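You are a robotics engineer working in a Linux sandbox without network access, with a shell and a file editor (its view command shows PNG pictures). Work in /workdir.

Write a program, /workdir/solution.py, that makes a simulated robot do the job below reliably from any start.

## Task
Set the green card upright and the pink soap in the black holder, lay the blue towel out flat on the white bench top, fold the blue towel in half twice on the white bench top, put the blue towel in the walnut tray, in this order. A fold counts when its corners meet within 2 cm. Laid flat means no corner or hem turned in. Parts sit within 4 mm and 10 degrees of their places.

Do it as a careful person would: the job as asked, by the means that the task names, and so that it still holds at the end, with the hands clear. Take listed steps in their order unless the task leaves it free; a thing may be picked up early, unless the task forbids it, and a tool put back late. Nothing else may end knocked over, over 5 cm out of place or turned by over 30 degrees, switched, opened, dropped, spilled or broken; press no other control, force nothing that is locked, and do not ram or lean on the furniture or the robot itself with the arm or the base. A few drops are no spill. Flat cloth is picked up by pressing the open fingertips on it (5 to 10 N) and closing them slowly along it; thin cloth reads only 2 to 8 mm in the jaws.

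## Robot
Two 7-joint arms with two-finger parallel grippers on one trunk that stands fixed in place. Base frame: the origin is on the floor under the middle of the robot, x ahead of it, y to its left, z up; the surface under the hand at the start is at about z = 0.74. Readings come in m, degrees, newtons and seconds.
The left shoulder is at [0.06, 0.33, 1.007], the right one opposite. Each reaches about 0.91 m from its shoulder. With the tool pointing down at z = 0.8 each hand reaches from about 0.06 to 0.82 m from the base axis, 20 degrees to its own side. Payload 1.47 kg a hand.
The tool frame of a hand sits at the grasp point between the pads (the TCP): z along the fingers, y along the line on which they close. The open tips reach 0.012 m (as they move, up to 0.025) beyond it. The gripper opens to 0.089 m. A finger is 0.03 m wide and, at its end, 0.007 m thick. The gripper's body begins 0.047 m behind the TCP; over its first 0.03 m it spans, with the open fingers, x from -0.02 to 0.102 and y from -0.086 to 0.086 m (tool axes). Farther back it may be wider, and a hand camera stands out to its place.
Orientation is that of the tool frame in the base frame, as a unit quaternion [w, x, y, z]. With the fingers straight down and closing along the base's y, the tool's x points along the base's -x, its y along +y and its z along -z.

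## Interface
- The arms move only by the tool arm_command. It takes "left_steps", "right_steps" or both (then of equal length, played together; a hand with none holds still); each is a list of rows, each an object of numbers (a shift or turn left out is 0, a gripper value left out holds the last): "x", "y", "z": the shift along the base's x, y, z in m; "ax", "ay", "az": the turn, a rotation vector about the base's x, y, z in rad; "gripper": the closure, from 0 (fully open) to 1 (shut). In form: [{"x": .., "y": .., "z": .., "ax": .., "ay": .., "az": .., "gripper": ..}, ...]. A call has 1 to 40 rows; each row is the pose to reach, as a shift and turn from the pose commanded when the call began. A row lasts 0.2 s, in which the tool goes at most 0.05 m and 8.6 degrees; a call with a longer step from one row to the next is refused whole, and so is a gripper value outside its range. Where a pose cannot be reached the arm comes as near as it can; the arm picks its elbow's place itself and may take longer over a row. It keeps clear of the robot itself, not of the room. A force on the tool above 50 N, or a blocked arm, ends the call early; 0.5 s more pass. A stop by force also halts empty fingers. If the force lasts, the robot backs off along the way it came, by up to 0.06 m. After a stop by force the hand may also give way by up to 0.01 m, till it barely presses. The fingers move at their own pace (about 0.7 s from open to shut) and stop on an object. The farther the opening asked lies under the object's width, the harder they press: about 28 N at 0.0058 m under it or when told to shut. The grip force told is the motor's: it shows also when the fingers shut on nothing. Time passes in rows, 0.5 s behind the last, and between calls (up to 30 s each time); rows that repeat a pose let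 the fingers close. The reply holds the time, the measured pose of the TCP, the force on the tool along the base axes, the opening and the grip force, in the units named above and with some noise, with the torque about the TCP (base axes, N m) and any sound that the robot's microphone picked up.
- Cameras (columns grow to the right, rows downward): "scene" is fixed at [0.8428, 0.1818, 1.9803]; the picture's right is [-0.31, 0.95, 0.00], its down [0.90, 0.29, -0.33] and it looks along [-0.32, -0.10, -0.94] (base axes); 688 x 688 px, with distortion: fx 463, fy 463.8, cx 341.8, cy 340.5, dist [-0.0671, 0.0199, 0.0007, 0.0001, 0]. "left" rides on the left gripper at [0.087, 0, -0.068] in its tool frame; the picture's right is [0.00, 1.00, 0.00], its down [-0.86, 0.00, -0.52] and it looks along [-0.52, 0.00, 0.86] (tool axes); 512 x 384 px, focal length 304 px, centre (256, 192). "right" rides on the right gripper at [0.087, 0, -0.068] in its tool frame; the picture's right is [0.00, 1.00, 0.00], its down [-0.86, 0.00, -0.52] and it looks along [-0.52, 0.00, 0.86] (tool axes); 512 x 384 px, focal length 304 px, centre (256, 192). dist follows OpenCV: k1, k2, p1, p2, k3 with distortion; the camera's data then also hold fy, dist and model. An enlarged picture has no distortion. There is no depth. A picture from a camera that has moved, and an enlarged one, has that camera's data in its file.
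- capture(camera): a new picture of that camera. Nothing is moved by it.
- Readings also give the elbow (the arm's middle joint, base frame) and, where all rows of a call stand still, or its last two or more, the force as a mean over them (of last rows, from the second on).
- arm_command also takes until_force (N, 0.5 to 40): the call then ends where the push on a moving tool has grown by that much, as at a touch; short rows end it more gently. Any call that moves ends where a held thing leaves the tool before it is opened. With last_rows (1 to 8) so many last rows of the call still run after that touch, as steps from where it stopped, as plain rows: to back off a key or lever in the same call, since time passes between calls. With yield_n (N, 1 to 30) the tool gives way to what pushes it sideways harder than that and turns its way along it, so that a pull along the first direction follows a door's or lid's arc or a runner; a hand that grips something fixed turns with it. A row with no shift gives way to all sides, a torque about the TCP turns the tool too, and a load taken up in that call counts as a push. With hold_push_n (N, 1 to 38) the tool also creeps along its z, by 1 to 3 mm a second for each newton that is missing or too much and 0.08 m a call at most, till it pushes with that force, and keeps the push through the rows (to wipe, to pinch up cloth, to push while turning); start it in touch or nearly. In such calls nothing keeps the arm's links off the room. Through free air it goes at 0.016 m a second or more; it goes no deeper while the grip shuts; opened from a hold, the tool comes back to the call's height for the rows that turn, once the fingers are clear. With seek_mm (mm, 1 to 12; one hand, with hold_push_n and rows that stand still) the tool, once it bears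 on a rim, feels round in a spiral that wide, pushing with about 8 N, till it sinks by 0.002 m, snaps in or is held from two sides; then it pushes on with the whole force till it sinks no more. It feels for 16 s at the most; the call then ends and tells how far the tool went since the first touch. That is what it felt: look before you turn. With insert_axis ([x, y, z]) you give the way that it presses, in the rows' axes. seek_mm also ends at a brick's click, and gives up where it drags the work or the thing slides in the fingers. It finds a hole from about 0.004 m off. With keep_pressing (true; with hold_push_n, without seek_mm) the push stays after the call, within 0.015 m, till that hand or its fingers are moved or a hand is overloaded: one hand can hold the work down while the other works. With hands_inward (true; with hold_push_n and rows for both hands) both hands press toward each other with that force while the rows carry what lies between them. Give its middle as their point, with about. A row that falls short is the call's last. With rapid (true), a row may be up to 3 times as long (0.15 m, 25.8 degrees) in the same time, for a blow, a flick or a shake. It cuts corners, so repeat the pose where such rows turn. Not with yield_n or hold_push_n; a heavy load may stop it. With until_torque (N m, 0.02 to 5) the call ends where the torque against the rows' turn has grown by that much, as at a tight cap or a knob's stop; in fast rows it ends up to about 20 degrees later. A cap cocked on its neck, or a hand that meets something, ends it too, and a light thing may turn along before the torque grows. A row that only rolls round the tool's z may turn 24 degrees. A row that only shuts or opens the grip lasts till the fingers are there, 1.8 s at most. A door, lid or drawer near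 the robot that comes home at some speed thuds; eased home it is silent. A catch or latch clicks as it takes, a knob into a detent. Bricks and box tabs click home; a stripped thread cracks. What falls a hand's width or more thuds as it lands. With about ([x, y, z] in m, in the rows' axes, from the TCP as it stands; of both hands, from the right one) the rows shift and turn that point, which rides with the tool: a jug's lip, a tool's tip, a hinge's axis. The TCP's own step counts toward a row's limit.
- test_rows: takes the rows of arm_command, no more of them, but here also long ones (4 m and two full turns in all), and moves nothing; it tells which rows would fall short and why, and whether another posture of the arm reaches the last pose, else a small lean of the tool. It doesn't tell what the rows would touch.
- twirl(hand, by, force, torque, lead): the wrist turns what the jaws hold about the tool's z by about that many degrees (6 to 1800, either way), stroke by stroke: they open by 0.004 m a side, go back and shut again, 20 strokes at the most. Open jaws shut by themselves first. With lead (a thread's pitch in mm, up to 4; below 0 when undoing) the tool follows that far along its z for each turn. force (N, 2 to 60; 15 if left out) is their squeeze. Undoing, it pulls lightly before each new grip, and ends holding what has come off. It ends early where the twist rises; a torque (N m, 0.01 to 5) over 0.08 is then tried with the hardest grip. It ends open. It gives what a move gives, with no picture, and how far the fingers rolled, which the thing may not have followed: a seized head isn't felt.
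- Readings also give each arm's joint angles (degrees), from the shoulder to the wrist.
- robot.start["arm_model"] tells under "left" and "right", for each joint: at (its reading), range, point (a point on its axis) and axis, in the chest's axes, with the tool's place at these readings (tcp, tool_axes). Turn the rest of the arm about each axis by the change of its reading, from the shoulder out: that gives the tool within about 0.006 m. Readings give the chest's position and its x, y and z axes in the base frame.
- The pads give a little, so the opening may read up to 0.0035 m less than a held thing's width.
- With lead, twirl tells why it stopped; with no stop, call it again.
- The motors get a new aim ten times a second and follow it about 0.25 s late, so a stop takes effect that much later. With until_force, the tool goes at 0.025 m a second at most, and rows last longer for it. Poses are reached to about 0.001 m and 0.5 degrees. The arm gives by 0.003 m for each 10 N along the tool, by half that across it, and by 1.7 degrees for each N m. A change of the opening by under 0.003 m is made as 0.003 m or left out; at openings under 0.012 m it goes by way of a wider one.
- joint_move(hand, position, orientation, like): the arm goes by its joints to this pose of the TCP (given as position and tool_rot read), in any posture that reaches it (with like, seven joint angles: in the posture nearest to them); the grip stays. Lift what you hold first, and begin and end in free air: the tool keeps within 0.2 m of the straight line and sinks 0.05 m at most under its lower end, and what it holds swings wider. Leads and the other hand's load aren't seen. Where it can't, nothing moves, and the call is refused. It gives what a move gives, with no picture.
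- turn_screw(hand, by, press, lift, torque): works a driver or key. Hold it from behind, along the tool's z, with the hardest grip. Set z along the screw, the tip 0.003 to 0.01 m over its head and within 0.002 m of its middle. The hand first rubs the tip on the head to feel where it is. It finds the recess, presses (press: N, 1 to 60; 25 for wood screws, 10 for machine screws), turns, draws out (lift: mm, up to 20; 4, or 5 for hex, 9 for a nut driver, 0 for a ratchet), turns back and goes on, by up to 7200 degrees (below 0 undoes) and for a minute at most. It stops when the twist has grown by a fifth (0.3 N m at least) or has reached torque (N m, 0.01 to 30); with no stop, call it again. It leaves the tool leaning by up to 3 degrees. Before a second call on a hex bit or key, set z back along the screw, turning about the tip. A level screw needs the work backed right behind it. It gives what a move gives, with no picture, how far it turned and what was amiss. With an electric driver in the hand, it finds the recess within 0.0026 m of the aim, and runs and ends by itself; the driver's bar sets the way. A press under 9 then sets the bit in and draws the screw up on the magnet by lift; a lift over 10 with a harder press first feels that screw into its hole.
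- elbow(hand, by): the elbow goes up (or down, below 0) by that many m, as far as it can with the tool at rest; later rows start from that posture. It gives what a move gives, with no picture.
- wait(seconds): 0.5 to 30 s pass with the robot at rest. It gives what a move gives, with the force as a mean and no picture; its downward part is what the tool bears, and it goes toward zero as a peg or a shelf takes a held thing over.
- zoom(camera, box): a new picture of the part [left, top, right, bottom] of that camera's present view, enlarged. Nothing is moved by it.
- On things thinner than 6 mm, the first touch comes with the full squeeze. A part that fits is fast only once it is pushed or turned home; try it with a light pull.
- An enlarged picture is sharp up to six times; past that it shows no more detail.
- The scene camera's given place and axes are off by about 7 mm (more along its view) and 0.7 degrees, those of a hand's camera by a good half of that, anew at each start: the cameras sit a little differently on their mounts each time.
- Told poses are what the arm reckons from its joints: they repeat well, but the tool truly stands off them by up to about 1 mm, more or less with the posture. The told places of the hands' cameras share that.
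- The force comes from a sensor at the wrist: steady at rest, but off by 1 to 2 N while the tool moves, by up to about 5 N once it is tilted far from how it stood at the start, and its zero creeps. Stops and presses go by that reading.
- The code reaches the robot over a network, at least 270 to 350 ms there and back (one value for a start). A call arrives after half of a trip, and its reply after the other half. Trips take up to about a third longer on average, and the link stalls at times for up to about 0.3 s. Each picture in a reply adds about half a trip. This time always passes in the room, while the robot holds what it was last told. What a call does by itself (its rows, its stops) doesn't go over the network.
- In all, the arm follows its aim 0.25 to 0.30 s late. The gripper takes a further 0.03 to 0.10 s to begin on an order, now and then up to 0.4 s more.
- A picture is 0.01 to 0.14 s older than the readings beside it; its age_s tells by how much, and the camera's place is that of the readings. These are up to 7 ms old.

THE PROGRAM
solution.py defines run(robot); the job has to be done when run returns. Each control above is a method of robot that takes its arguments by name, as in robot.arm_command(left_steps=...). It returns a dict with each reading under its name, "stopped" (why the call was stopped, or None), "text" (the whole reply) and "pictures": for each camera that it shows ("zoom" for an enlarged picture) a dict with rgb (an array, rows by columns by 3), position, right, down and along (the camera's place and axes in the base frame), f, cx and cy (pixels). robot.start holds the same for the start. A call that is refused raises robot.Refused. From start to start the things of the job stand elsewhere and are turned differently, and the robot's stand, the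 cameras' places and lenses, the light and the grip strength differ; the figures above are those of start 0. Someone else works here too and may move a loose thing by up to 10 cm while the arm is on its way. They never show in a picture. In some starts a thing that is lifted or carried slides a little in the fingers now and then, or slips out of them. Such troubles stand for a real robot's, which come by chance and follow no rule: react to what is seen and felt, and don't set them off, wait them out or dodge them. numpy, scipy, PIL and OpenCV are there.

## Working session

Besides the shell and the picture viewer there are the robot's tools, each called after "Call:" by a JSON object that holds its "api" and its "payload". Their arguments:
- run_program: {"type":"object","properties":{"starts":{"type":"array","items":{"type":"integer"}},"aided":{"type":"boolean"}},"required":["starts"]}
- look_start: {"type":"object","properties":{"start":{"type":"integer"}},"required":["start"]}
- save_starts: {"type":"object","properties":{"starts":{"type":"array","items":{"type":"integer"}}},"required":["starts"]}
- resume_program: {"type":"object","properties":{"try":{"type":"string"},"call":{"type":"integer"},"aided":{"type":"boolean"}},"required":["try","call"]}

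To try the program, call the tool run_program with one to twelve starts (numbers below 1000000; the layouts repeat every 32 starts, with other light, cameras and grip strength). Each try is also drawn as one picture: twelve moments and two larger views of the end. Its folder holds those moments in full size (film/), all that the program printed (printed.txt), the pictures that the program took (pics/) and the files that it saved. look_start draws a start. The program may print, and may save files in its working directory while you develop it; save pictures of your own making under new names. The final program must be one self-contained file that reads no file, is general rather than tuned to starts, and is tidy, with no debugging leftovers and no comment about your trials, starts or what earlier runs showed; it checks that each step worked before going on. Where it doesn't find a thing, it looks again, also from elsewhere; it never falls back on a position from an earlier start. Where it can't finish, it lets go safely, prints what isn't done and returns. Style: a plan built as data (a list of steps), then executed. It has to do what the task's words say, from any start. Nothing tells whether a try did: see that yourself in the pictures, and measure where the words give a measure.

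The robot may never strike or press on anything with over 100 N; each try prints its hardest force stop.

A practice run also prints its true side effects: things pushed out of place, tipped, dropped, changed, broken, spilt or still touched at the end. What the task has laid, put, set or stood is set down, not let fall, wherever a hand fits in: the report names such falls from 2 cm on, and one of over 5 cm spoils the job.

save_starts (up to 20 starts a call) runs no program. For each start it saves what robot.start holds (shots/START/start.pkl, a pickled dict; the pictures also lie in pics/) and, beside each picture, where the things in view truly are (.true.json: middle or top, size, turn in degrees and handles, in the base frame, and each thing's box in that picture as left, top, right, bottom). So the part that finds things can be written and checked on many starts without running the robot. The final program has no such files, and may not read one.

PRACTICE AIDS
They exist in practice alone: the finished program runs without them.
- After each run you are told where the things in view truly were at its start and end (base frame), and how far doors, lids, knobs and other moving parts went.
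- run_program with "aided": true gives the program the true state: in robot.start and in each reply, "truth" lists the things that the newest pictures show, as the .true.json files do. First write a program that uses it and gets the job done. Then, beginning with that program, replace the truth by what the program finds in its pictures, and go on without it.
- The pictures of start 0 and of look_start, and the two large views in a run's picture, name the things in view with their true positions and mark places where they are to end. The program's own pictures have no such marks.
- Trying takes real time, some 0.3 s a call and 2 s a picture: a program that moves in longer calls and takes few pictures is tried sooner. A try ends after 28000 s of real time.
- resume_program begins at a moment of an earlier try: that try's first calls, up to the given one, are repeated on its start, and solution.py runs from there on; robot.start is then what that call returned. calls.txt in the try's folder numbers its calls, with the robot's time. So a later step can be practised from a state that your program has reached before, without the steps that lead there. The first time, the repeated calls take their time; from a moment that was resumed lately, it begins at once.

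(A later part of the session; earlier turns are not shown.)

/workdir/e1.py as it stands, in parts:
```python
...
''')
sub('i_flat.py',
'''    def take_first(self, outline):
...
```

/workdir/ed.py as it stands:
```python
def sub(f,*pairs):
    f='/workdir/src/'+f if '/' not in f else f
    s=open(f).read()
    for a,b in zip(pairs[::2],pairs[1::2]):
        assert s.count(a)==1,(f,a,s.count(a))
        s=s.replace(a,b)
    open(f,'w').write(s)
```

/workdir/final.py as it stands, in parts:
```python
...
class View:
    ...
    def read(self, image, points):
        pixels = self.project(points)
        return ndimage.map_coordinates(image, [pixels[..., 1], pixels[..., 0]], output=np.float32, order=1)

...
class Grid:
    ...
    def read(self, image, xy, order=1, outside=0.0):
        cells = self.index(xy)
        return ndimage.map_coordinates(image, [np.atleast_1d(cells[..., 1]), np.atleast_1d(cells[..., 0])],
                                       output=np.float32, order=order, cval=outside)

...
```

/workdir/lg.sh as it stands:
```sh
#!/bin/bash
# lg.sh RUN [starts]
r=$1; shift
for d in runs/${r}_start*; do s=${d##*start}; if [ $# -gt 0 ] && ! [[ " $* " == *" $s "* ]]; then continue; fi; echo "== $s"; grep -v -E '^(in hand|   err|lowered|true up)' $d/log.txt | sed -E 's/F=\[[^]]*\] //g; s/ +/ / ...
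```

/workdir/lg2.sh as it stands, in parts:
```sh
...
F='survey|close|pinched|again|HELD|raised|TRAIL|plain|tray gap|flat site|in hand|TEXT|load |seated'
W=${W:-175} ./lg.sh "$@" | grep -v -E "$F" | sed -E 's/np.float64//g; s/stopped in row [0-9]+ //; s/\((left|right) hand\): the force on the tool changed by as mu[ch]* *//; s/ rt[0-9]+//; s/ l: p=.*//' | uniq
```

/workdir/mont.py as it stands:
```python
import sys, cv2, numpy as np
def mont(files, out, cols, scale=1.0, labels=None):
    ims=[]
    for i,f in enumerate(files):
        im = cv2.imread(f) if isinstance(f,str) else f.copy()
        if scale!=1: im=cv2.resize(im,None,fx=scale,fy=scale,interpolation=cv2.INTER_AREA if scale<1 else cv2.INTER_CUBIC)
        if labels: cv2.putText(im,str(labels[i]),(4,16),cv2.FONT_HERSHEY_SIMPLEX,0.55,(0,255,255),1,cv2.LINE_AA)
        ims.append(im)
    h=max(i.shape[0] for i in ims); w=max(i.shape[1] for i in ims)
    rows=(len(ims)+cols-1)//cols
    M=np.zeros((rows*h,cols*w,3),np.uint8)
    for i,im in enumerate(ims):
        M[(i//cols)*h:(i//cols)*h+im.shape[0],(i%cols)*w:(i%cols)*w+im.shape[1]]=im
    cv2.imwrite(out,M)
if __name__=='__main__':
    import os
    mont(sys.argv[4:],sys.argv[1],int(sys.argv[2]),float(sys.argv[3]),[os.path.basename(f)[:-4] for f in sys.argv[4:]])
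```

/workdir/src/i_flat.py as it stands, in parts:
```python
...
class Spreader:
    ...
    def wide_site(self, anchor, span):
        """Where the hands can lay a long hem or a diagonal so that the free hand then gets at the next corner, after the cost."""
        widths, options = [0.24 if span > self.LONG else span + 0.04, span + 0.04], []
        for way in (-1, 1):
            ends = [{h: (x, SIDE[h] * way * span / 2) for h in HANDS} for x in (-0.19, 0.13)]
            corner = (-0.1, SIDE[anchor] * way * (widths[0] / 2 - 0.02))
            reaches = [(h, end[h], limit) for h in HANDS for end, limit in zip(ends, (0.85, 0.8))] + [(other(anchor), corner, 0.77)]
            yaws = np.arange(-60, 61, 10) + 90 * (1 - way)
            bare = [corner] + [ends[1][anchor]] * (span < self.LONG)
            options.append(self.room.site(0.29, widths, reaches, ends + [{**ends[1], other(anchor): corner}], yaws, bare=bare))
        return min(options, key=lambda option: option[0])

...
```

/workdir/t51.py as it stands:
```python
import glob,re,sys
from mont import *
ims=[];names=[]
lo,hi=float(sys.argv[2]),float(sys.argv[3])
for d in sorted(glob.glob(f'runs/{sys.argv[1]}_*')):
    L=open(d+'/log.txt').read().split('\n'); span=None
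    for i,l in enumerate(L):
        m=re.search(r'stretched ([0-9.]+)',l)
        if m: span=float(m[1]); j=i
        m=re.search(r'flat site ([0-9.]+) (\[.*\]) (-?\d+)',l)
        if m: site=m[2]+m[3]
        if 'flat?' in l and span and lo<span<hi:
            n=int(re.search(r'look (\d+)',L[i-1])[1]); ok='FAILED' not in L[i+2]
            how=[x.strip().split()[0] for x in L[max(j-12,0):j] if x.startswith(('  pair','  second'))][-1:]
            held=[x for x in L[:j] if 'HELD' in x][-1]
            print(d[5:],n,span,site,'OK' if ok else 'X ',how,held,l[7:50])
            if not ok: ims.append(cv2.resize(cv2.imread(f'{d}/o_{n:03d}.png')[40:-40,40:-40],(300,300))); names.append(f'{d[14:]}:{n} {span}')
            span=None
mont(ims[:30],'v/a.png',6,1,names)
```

```bash
cd /workdir; python3 - <<'E'
from ed import sub
sub('i_flat.py','bare = [corner] + [ends[1][anchor]] * (span < self.LONG)','bare = [corner, ends[1][anchor]] if span < self.LONG else [corner]')
E
grep -n '\] \* (' src/*.py | cut -c1-160; W=230 ./lg.sh 137 | grep -E '^==|STEP [3-6]|TRUE (top|layers)|OVER|overhang|skew|lag |layers [0-9]+ (left|right)|plain False|TROUBLE [^T]|pinched lean \[[0-9]+, [0-9]+\].*' | sed -E 's/ rt[0-9]+//; s/np.float64//g; s/ l: p=\[[^]]*\]//; s/ r: p=\[[^]]*\]//; s/ z \[[^]]*\]//; s/ # \[[^]]*\]//; s/ base \[[^]]*\]//' | awk '/STEP 4/{p=1} /STEP 3/{p=0} /^==/{print;p=0} p' | grep -v -E 'STEP|lean \[0, 0\]' | uniq | cut -c1-150 | head -230
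```

```text
src/a_base.py:125:            step = turn(axes[i] * (q[i] - self.zero[i]))
src/h_cloth.py:31:            crossed = (SIDE[hand] * (arm[:, 0] * point[:, 1] - arm[:, 1] * point[:, 0]) > 0) & (share < 1)
src/h_cloth.py:238:        self.rig.go({h: [above[h]] + [poses[h]] * (not feel) for h in poses}, 0.12)
== 107
 layers 234 left est [[1, -1], [0, 1], [-2, 2]] 3.8 | true [[-3, 11]] SPREAD 11.4 top err [1, -3]
 skew [-2.5 9.2] [-5.5 7.3] [0. 9.2]
[529] TRUE top-base L,R [[-3, 11], [7, 12]] open 0.53
[550.4] pinched lean [14, 15] o=0.0088 o=0.0072
 OVER rel [[-3, 11], [-3, -58], [-4, -55]] hands [[-24, -54], [-181, -56]] seen [-6.0, 12.0] [0.0052, 0.0076]
 layers 257 right est [[2, 38], [2, 40], [0, 41]] 41.0 | true [[-3, 11], [-2, 17], [-2, -24]] SPREAD 41.0 top err [-5, 1]
 overhang 15.0 [ -1.2 -35.2] [1.2 5.8]
[573] lag 39.1 layers [[0, 0], [-3, 11], [-2, 17], [-2, -24]] SPREAD 41.0 open 0.28 top 0.772
 layers 265 right est [[3, 39], [1, 41], [1, 41]] 40.7 | true [[-3, 11], [-2, 17], [-2, -24]] SPREAD 41.0 top err [-4, 0]
 layers 270 right est [[-1, 39], [-2, 41], [-4, 42]] 41.9 | true [[-4, 12], [-4, 19], [-1, -22]] SPREAD 41.3 top err [-2, -1]
 layers 275 right est [[-3, 36], [-4, 38], [-5, 39]] 39.5 | true [[-4, 12], [-5, 21], [-1, -18]] SPREAD 39.5 top err [-2, 0]
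[603] lag 38.4 layers [[0, 0], [-2, 12], [-3, 22], [-3, -18]] SPREAD 39.5 open 0.28 top 0.771
 layers 281 right est [[3, 37], [2, 39], [2, 39]] 39.0 | true [[-2, 12], [-3, 22], [-3, -18]] SPREAD 39.5 top err [-4, 0]
 layers 286 right est [[-1, 37], [-1, 37], [-2, 39]] 38.7 | true [[-3, 12], [-5, 23], [-1, -16]] SPREAD 39.1 top err [-3, 0]
 layers 291 right est [[-3, 34], [-4, 36], [-6, 37]] 37.6 | true [[-3, 13], [-6, 25], [-1, -11]] SPREAD 36.7 top err [-2, -1]
[634] lag 34.9 layers [[0, 0], [-2, 13], [-4, 26], [-2, -11]] SPREAD 36.7 open 0.28 top 0.772
 layers 297 right est [[2, 36], [2, 36], [1, 37]] 36.9 | true [[-2, 13], [-4, 26], [-2, -11]] SPREAD 36.7 top err [-4, -1]
 layers 302 right est [[-2, 33], [-2, 35], [-4, 36]] 36.2 | true [[-3, 12], [-6, 26], [0, -10]] SPREAD 36.8 top err [-4, 0]
 layers 307 right est [[-2, 32], [-3, 34], [-5, 35]] 35.6 | true [[-3, 14], [-5, 28], [0, -8]] SPREAD 36.8 top err [-3, 1]
[665] TRUE layers [[0, 0], [-1, 14], [-2, 29], [-1, -8]] SPREAD 36.8 open 0.28 top 0.772
[665] TRUE layers [[0, 0], [-1, 14], [-3, 29], [-1, -8]] SPREAD 36.8 open 0.28 top 0.772
[665] TRUE layers [[0, 0], [-1, 14], [-2, 29], [-1, -8]] SPREAD 36.8 open 0.28 top 0.772
 layers 388 left est [[1, -1], [0, 1], [0, 1]] 1.9 | true [[-3, 10]] SPREAD 10.4 top err [1, -2]
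 skew [0. 7.2] [-2.5 6.6] [0. 7.2]
[864] TRUE top-base L,R [[-2, 10], [4, 13]] open 0.52
== 109
== 112
 layers 182 left est [[7, -6], [6, -4], [-2, 3]] 12.8 | true [[-8, 8]] SPREAD 11.3 top err [0, -4]
 skew [-7.2 8.2] [-10.2 5.5] [0. 8.2]
[427] TRUE top-base L,R [[-8, 8], [11, 11]] open 0.52
[451.5] pinched lean [14, 10] o=0.0116 o=0.0069
 OVER rel [[-9, 8], [0, -67], [4, -67]] hands [[-18, -68], [-180, -69]] seen [1.0, -2.0] [0.0043, 0.0112]
 layers 204 right est [[9, 29], [-8, 47], [-8, 47]] 47.5 | true [[-9, 8], [9, -9], [5, -41]] SPREAD 51.0 top err [-6, 0]
 overhang 17.6 [ -1.5 -38.9] [7.1 7.9]
[472] TRUE layers [[0, 0], [-9, 8], [9, -9], [7, -41]] SPREAD 51.0 open 0.28 top 0.776
 layers 286 left est [[1, -2], [0, 0], [-2, 1]] 3.8 | true [[-4, 8]] SPREAD 8.5 top err [1, -3]
 skew [-0.3 7.1] [-3.3 6.3] [0. 7.1]
[692] TRUE top-base L,R [[-3, 8], [6, 9]] open 0.52
[712.5] pinched lean [17, 13] o=0.0132 o=0.0097
 OVER rel [[-2, 8], [-3, -73], [7, -62]] hands [[-20, -58], [-184, -66]] seen [-3.0, 11.0] [0.0127, 0.0097]
 layers 308 left est [[11, 5], [4, 16], [2, 17]] 17.2 | true [[-2, 8], [-1, 5], [-2, -12]] SPREAD 20.0 top err [-4, 2]
 overhang 10.1 [ -3.4 -21.1] [7.2 0. ]
[732] lag 14.8 layers [[0, 0], [-2, 8], [-1, 5], [-2, -12]] SPREAD 20.0 open 0.28 top 0.776
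[757] lag 16.3 layers [[0, 0], [-3, 7], [0, 2], [2, -14]] SPREAD 21.6 open 0.26 top 0.774
[784] lag 13.9 layers [[0, 0], [-4, 7], [-1, 2], [2, -10]] SPREAD 18.0 open 0.26 top 0.775
[784] TRUE layers [[0, 0], [-4, 7], [-1, 2], [2, -10]] SPREAD 18.0 open 0.26 top 0.775
[815] tray lag 15.0 layers [[0, 0], [-2, 3], [2, -2], [2, -10]] SPREAD 13.6 open 0.26 top 0.783
 layers 357 right est [[5, 6], [0, 12], [0, 12]] 12.1 | true [[-2, 3], [2, -2], [2, -10]] SPREAD 13.6 top err [-5, -1]
[825] TRUE layers [[0, 0], [-2, 3], [2, -2], [2, -10]] SPREAD 13.6 open 0.26 top 0.783
== 113
 layers 161 left est [[5, -14], [0, 0], [-2, 1]] 16.6 | true [[-5, 12]] SPREAD 13.4 top err [0, 1]
 skew [-5.5 11.7] [-8.5 10.7] [ 0. 11.7]
[354] TRUE top-base L,R [[-5, 13], [10, 14]] open 0.52
[378.5] pinched lean [14, 24] o=0.0094 o=0.0072
 OVER rel [[-6, 12], [-7, -56], [-2, -52]] hands [[-25, -54], [-185, -57]] seen [-7.0, 12.0] [0.0061, 0.0086]
 layers 183 right est [[14, 2], [8, 16], [6, 17]] 18.3 | true [[-6, 12], [-4, 11], [-9, -7]] SPREAD 19.0 top err [-3, 1]
 overhang 15.1 [ -4.5 -18.4] [9.6 0. ]
[401] lag 22.2 layers [[0, 0], [-6, 12], [-4, 11], [-9, -7]] SPREAD 19.0 open 0.27 top 0.771
 layers 191 right est [[16, 0], [8, 16], [8, 16]] 17.8 | true [[-5, 12], [-4, 11], [-9, -7]] SPREAD 19.0 top err [-3, 2]
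[412] lag 22.4 layers [[0, 0], [-6, 12], [-4, 11], [-9, -7]] SPREAD 19.0 open 0.27 top 0.771
 layers 197 right est [[16, 2], [9, 16], [7, 17]] 18.5 | true [[-5, 12], [-4, 11], [-9, -7]] SPREAD 19.0 top err [-3, 0]
[423] lag 21.4 layers [[0, 0], [-6, 12], [-4, 11], [-9, -7]] SPREAD 19.0 open 0.27 top 0.771
 layers 203 right est [[15, 4], [8, 18], [8, 18]] 19.4 | true [[-6, 12], [-4, 11], [-9, -7]] SPREAD 19.0 top err [-3, 0]
 layers 208 right est [[17, 2], [7, 18], [7, 18]] 19.2 | true [[-8, 13], [-6, 12], [-9, -9]] SPREAD 22.0 top err [-4, 2]
 layers 213 right est [[16, -4], [5, 15], [3, 16]] 22.8 | true [[-8, 14], [-7, 14], [-10, -6]] SPREAD 20.0 top err [-3, 4]
[455] TRUE layers [[0, 0], [-6, 15], [-5, 15], [-10, -4]] SPREAD 20.0 open 0.27 top 0.771
 layers 280 left est [[0, 1], [0, 1], [-2, 2]] 2.5 | true [[-6, 8]] SPREAD 9.9 top err [2, 5]
 skew [-1.9 12. ] [-4.9 10.2] [ 0. 12.]
[617] TRUE top-base L,R [[-6, 8], [6, 10]] open 0.52
[635.8] pinched lean [14, 24] o=0.0094 o=0.0047
[648.9] pinched lean [14, 23] o=0.0122 o=0.0079
 OVER rel [[-7, 8], [-1, -46], [7, -51]] hands [[-25, -47], [-168, -57]] seen [-9.0, 14.0] [0.0076, 0.0119]
 layers 309 right est [[6, 12], [5, 13], [5, 13]] 14.2 | true [[14, 25], [-4, 9], [12, 9]] SPREAD 29.2 top err [-2, 1]
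 overhang 31.7 [18.3 -5.3] [24.7 8. ]
[667] TRUE layers [[0, 0], [14, 26], [-4, 9], [12, 9]] SPREAD 29.2 open 0.29 top 0.78
== 126
 layers 126 left est [[8, -7], [8, -7], [-3, 2]] 14.1 | true [[-9, 11]] SPREAD 14.2 top err [-1, -4]
 skew [-2.8 7.3] [-5.8 5.4] [1.9 7.3]
[287] TRUE top-base L,R [[-9, 11], [12, 13]] open 0.52
[312.9] pinched lean [14, 17] o=0.0133 o=0.0085
 OVER rel [[-9, 10], [-10, -56], [-5, -56]] hands [[-27, -54], [-180, -59]] seen [-10.0, 12.0] [0.0065, 0.0129]
 layers 148 right est [[15, 20], [8, 34], [6, 35]] 35.4 | true [[-9, 10], [-4, 10], [-9, -27]] SPREAD 37.3 top err [-2, 2]
 overhang 15.8 [ -1.8 -36.6] [12.9 0. ]
[336] TRUE layers [[0, 0], [-9, 10], [-4, 10], [-8, -27]] SPREAD 37.3 open 0.28 top 0.786
 plain False
[336] TRUE layers [[0, 0], [-9, 10], [-4, 10], [-9, -27]] SPREAD 37.3 open 0.28 top 0.786
 layers 280 left est [[4, -8], [0, 1], [-2, 2]] 11.5 | true [[-4, 10]] SPREAD 11.2 top err [-1, -4]
 skew [-2. 7.6] [-5. 5.5] [0. 7.6]
[651] TRUE top-base L,R [[-3, 11], [15, 13]] open 0.52
== 66
 layers 137 left est [[1, -1], [-1, 0], [-3, 1]] 3.8 | true [[-2, 10]] SPREAD 10.2 top err [1, -2]
 skew [-0.4 9.7] [-3.4 8.6] [0. 9.7]
[320] TRUE top-base L,R [[-1, 10], [8, 11]] open 0.52
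[340.6] pinched lean [14, 10] o=0.0113 o=0.0089
 OVER rel [[-2, 9], [-2, -54], [4, -52]] hands [[-21, -53], [-184, -61]] seen [-4.0, 12.0] [0.0084, 0.0101]
 layers 159 right est [[8, 14], [7, 15], [7, 15]] 16.7 | true [[-2, 10], [4, 12], [2, -5]] SPREAD 17.0 top err [-7, 2]
 overhang 11.9 [ -1.2 -15.3] [6.8 0. ]
[364] lag 14.5 layers [[0, 0], [-2, 10], [4, 12], [1, -5]] SPREAD 17.0 open 0.27 top 0.773
[364] TRUE layers [[0, 0], [-2, 10], [4, 12], [1, -5]] SPREAD 17.0 open 0.27 top 0.773
[396] tray lag 15.1 layers [[0, 0], [-2, 7], [6, 5], [2, -8]] SPREAD 15.5 open 0.26 top 0.78
 layers 184 right est [[9, 10], [9, 10], [8, 11]] 13.8 | true [[-2, 7], [6, 5], [2, -8]] SPREAD 15.5 top err [-4, 2]
[403] TRUE layers [[0, 0], [-2, 7], [6, 5], [2, -8]] SPREAD 15.5 open 0.26 top 0.78
== 72
== 73
== 90
 layers 154 left est [[1, 0], [1, 0], [-1, 1]] 2.0 | true [[-4, 11]] SPREAD 11.4 top err [-1, -3]
 skew [-5.1 8.7] [-8.1 7.6] [0. 8.7]
[355] TRUE top-base L,R [[-3, 11], [12, 15]] open 0.52
[355] TRUE top-base L,R [[-3, 11], [12, 14]] open 0.52
 layers 251 left est [[0, -1], [-1, 1], [-1, 1]] 1.9 | true [[-5, 6]] SPREAD 7.8 top err [2, 4]
 skew [-1.5 11. ] [-4.5 10.3] [ 0. 11.]
[615] TRUE top-base L,R [[-5, 6], [3, 13]] open 0.51
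== 91
 layers 127 left est [[7, -8], [1, 0], [-1, 1]] 11.0 | true [[-6, 10]] SPREAD 11.7 top err [-2, -1]
 skew [-5.4 9.5] [-8.4 8.7] [0. 9.5]
[290] TRUE top-base L,R [[-6, 10], [10, 13]] open 0.52
[315.4] pinched lean [14, 37] o=0.0087 o=0.0069
 OVER rel [[-7, 10], [-9, -56], [-6, -52]] hands [[-28, -53], [-172, -55]] seen [-9.0, 13.0] [0.0039, 0.0085]
 layers 149 right est [[11, 23], [10, 24], [10, 24]] 26.4 | true [[-7, 9], [0, 8], [-7, -18]] SPREAD 27.0 top err [-4, 3]
 overhang 13.6 [ -2.5 -27.6] [8.2 0. ]
[338] lag 17.8 layers [[0, 0], [-7, 9], [0, 8], [-6, -18]] SPREAD 27.0 open 0.27 top 0.774
[366] lag 15.8 layers [[0, 0], [-7, 10], [1, 8], [-1, -17]] SPREAD 27.7 open 0.26 top 0.776
[391] lag 27.6 layers [[0, 0], [-8, 8], [0, 5], [1, -24]] SPREAD 33.5 open 0.26 top 0.774
 layers 184 right est [[5, 18], [2, 27], [0, 28]] 27.9 | true [[-8, 8], [0, 5], [1, -24]] SPREAD 33.5 top err [-3, 2]
 layers 189 right est [[5, 11], [0, 21], [-2, 22]] 22.1 | true [[-8, 7], [0, 5], [3, -19]] SPREAD 28.6 top err [-4, 3]
 layers 194 right est [[3, 10], [-2, 20], [-2, 20]] 19.7 | true [[-8, 8], [-1, 6], [3, -15]] SPREAD 25.9 top err [-2, 2]
 layers 199 right est [[1, 7], [-5, 19], [-7, 20]] 21.3 | true [[-8, 9], [-1, 8], [6, -13]] SPREAD 26.1 top err [-2, 3]
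[431] TRUE layers [[0, 0], [-6, 10], [0, 8], [4, -14]] SPREAD 26.1 open 0.26 top 0.77
[460] tray lag 15.5 layers [[0, 0], [-10, 15], [-1, 16], [-1, 1]] SPREAD 18.0 open 0.26 top 0.78
 layers 219 right est [[1, 11], [0, 13], [0, 13]] 12.8 | true [[-10, 15], [-1, 16], [-1, 1]] SPREAD 18.0 top err [-2, 3]
[470] TRUE layers [[0, 0], [-10, 15], [-1, 16], [-1, 1]] SPREAD 18.0 open 0.26 top 0.78
== 93
[432.2] pinched lean [1, 0] o=0.0059 o=0.0063
 layers 200 left est [[7, -13], [0, 3], [0, 3]] 17.0 | true [[-9, 10]] SPREAD 13.6 top err [2, 1]
 skew [-3.6 13.2] [-6.6 10.6] [ 0. 13.2]
[456] TRUE top-base L,R [[-8, 11], [7, 14]] open 0.52
 OVER rel [[-7, 11], [-13, -57], [-24, -34]] hands [[-50, -52], [-161, 524]] seen [-9.0, 14.0] [0.0044, 0.0396]
 layers 220 right est [[22, 38], [14, 51], [14, 51]] 53.0 | true [[-6, 11], [-27, 8], [-26, -18]] SPREAD 34.8 top err [4, -24]
 overhang 16.1 [-12.9 -55.5] [9.2 0. ]
[490] TRUE layers [[0, 0], [-6, 11], [-27, 8], [-26, -17]] SPREAD 34.8 open 0.29 top 0.79
 plain False
[490] TRUE layers [[0, 0], [-6, 11], [-27, 8], [-26, -17]] SPREAD 34.8 open 0.29 top 0.79
[864.9] pinched lean [5, 0] o=0.0081 o=0.0067
 layers 374 left est [[0, 0], [0, 0], [-1, 2]] 2.0 | true [[-6, 10]] SPREAD 11.4 top err [2, 2]
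 skew [-1. 13.1] [-4. 11.4] [ 0. 13.1]
[886] TRUE top-base L,R [[-6, 10], [8, 15]] open 0.53
== 96
```

```bash
cd /workdir; python3 - <<'E'
import re
s=open('t51.py').read()
s=s.replace("print(d[5:],n,span,site,","print(d[9:],n,span,'T' if any('turned' in x for x in L[j:i]) else ' ',site,")
open('t51.py','w').write(s)
E
python3 t51.py 137 0.1 0.29 | sed -E 's/  +/ /g' | sort -k3 -n | cut -c1-150
```

```text
start91 94 0.202 [ 0.57 -0.23]0 X ['pair'] HELD l #2 d21 o6.4 r #3 d64 o7.1 [ 1. -97. -24. -86. -78. -83.] 0.985 1.05
start112 149 0.221 T [ 0.61 -0.02]0 X ['second'] HELD r #3 d17 o6.0 l #2 d18 o4.8 [ 1. -19. -7. -3. -14. -7.] 0.985 1.02
start73 111 0.222 T [0.59 0.28]-10 X ['second'] HELD r #0 d17 o4.7 l #1 d20 o4.3 [ -74. -109. -66. -11. -72. -111.] 0.98
start73 249 0.225 T [0.59 0.28]-10 X ['second'] HELD r #1 d17 o4.3 l #0 d17 o6.1 [-87. -68. -42. 8. -47. -76.] 0.985 1.12
start73 335 0.226 T [0.59 0.28]-10 X ['second'] HELD l #2 d18 o4.3 r #3 d15 o4.3 [ -89. -37. -88. -106. -144. -77.] 0.98
start113 128 0.23 T [ 0.58 -0.1 ]5 X ['second'] HELD l #0 d17 o6.1 r #1 d19 o6.8 [ 0. -37. -32. -119. -82. -67.] 0.98
start72 196 0.23 T [ 0.6 -0.07]-10 X ['second'] HELD l #1 d17 o5.2 r #0 d18 o5.2 [-175. 3. -22. -40. -70. -73.] 0.98
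start72 291 0.232 T [ 0.6 -0.07]-15 X ['second'] HELD l #0 d13 o4.7 r #1 d16 o5.2 [-87. 7. -5. -25. -72. -0.] 0.985 1.17
start126 111 0.233 T [ 0.67 -0.08]5 OK ['second'] HELD l #0 d19 o4.4 r #1 d12 o3.1 [ 1. 5. -2. -8. -9. 5.] 0.985 1.016
start126 244 0.233 T [ 0.67 -0.08]5 X ['second'] HELD l #2 d31 o4.8 r #3 d16 o6.1 [ -1. 6. -2. -22. -9. -6.] 0.985 1.02
start72 250 0.233 T [ 0.6 -0.07]-10 X ['second'] HELD r #0 d59 o4.4 l #1 d21 o6.5 [ -4. -49. -7. -10. -8. -49.] 0.985 1.07
start90 122 0.233 T [0.51 0.06]0 X ['second'] HELD l #0 d18 o6.8 r #1 d19 o6.5 [ 9. -27. -51. -136. -102. -63.] 0.98
start90 202 0.233 T [0.52 0.06]0 X ['second'] HELD r #2 d19 o6.0 l #3 d17 o6.0 [ -87. -86. -37. 10. -40. -100.] 0.98
start93 337 0.234 T [ 0.65 -0.36]20 X ['second'] HELD l #2 d16 o4.4 r #3 d15 o5.9 [ -4. -36. -54. -86. -74. -63.] 0.985 1.06
start126 203 0.235 T [ 0.69 -0.18]20 X ['second'] HELD l #3 d16 o5.1 r #2 d20 o4.4 [ -23. -55. -12. -107. -53. -101.] 0.98
start93 165 0.238 T [ 0.65 -0.36]15 X ['second'] HELD l #2 d15 o4.4 r #3 d17 o5.9 [ -1. -32. -47. -108. -69. -77.] 0.98
start96 372 0.239 T [ 0.62 -0.01]0 X ['second'] HELD r #1 d29 o6.0 l #0 d15 o3.6 [ -2. -98. -32. -38. -83. -50.] 0.985 1.04
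start112 271 0.252 [0.68 0.06]-5 OK ['second'] HELD l #2 d36 o2.8 r #3 d23 o5.2 [ -1. 5. -11. 2. 4. -5.] 0.986 1.02
start66 105 0.252 [ 0.52 -0.06]0 X ['second'] HELD l #3 d48 o6.0 r #2 d17 o6.5 [ 3. -44. -2. -90. -37. -72.] 0.985 1.02
start107 202 0.253 [ 0.62 -0.14]0 X ['second'] HELD r #1 d23 o2.9 l #0 d17 o5.2 [ 4. -59. -5. -60. -47. -51.] 0.985 0.99
start93 185 0.259 [ 0.65 -0.35]15 OK ['pair'] HELD l #1 d21 o4.4 r #0 d17 o4.8 [-0. 0. -6. 3. -5. 4.] 0.996 1.025
start72 343 0.261 [ 0.6 -0.07]-15 X ['pair'] HELD l #3 d18 o4.7 r #2 d22 o14.0 [ 5. -21. -3. -19. 7. -41.] 0.985 1.01
start126 265 0.262 [ 0.67 -0.08]5 OK ['pair'] HELD l #1 d21 o5.1 r #0 d18 o4.8 [ 0. -0. -8. 4. 1. -2.] 0.999 1.023
start107 373 0.263 [ 0.63 -0.1 ]0 OK ['second'] HELD l #0 d19 o4.9 r #1 d17 o6.5 [-1. 2. -7. 4. 2. -2.] 1.007 1.019
start112 167 0.263 [ 0.61 -0.02]0 OK ['pair'] HELD l #1 d17 o6.4 r #0 d20 o4.8 [-2. 7. -6. 1. -1. 3.] 0.988 1.025
start66 122 0.263 [ 0.52 -0.06]0 OK ['pair'] HELD l #0 d18 o4.8 r #1 d18 o6.0 [ -1. 2. -10. 2. 3. -6.] 1.002 1.02
start113 265 0.264 [ 0.58 -0.1 ]5 OK ['second'] HELD l #0 d14 o4.7 r #1 d17 o6.5 [-1. 0. -4. 2. 2. -3.] 0.985 1.033
start90 139 0.264 [0.52 0.06]0 OK ['pair'] HELD l #3 d18 o6.5 r #2 d19 o6.5 [-1. 7. -5. 7. -2. 10.] 1.015 1.019
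start113 146 0.265 [ 0.58 -0.11]5 OK ['pair'] HELD l #3 d18 o4.3 r #2 d19 o6.1 [-1. 2. -2. 2. 3. -2.] 0.986 1.029
start91 112 0.266 [ 0.57 -0.24]0 OK ['pair'] HELD l #1 d17 o6.0 r #0 d18 o6.9 [-2. 3. -7. 3. -3. 4.] 0.993 1.028
start107 219 0.267 [ 0.62 -0.14]0 OK ['pair'] HELD l #3 d17 o5.9 r #2 d16 o4.9 [ 0. 1. -11. 0. -0. -4.] 1.011 1.01
start90 236 0.267 [0.52 0.06]0 OK ['second'] HELD l #0 d19 o6.8 r #1 d18 o6.5 [-1. 9. -3. 5. 0. 10.] 1.015 1.016
start93 359 0.268 [ 0.65 -0.34]20 OK ['pair'] HELD l #1 d22 o4.1 r #0 d18 o6.7 [ 0. 2. -6. 1. -0. -0.] 1.004 1.019
start72 325 0.269 [ 0.61 -0.07]-10 X ['second'] HELD l #0 d15 o2.9 r #1 d17 o6.5 [ -5. -56. -12. -60. -33. -73.] 0.985 1.02
```

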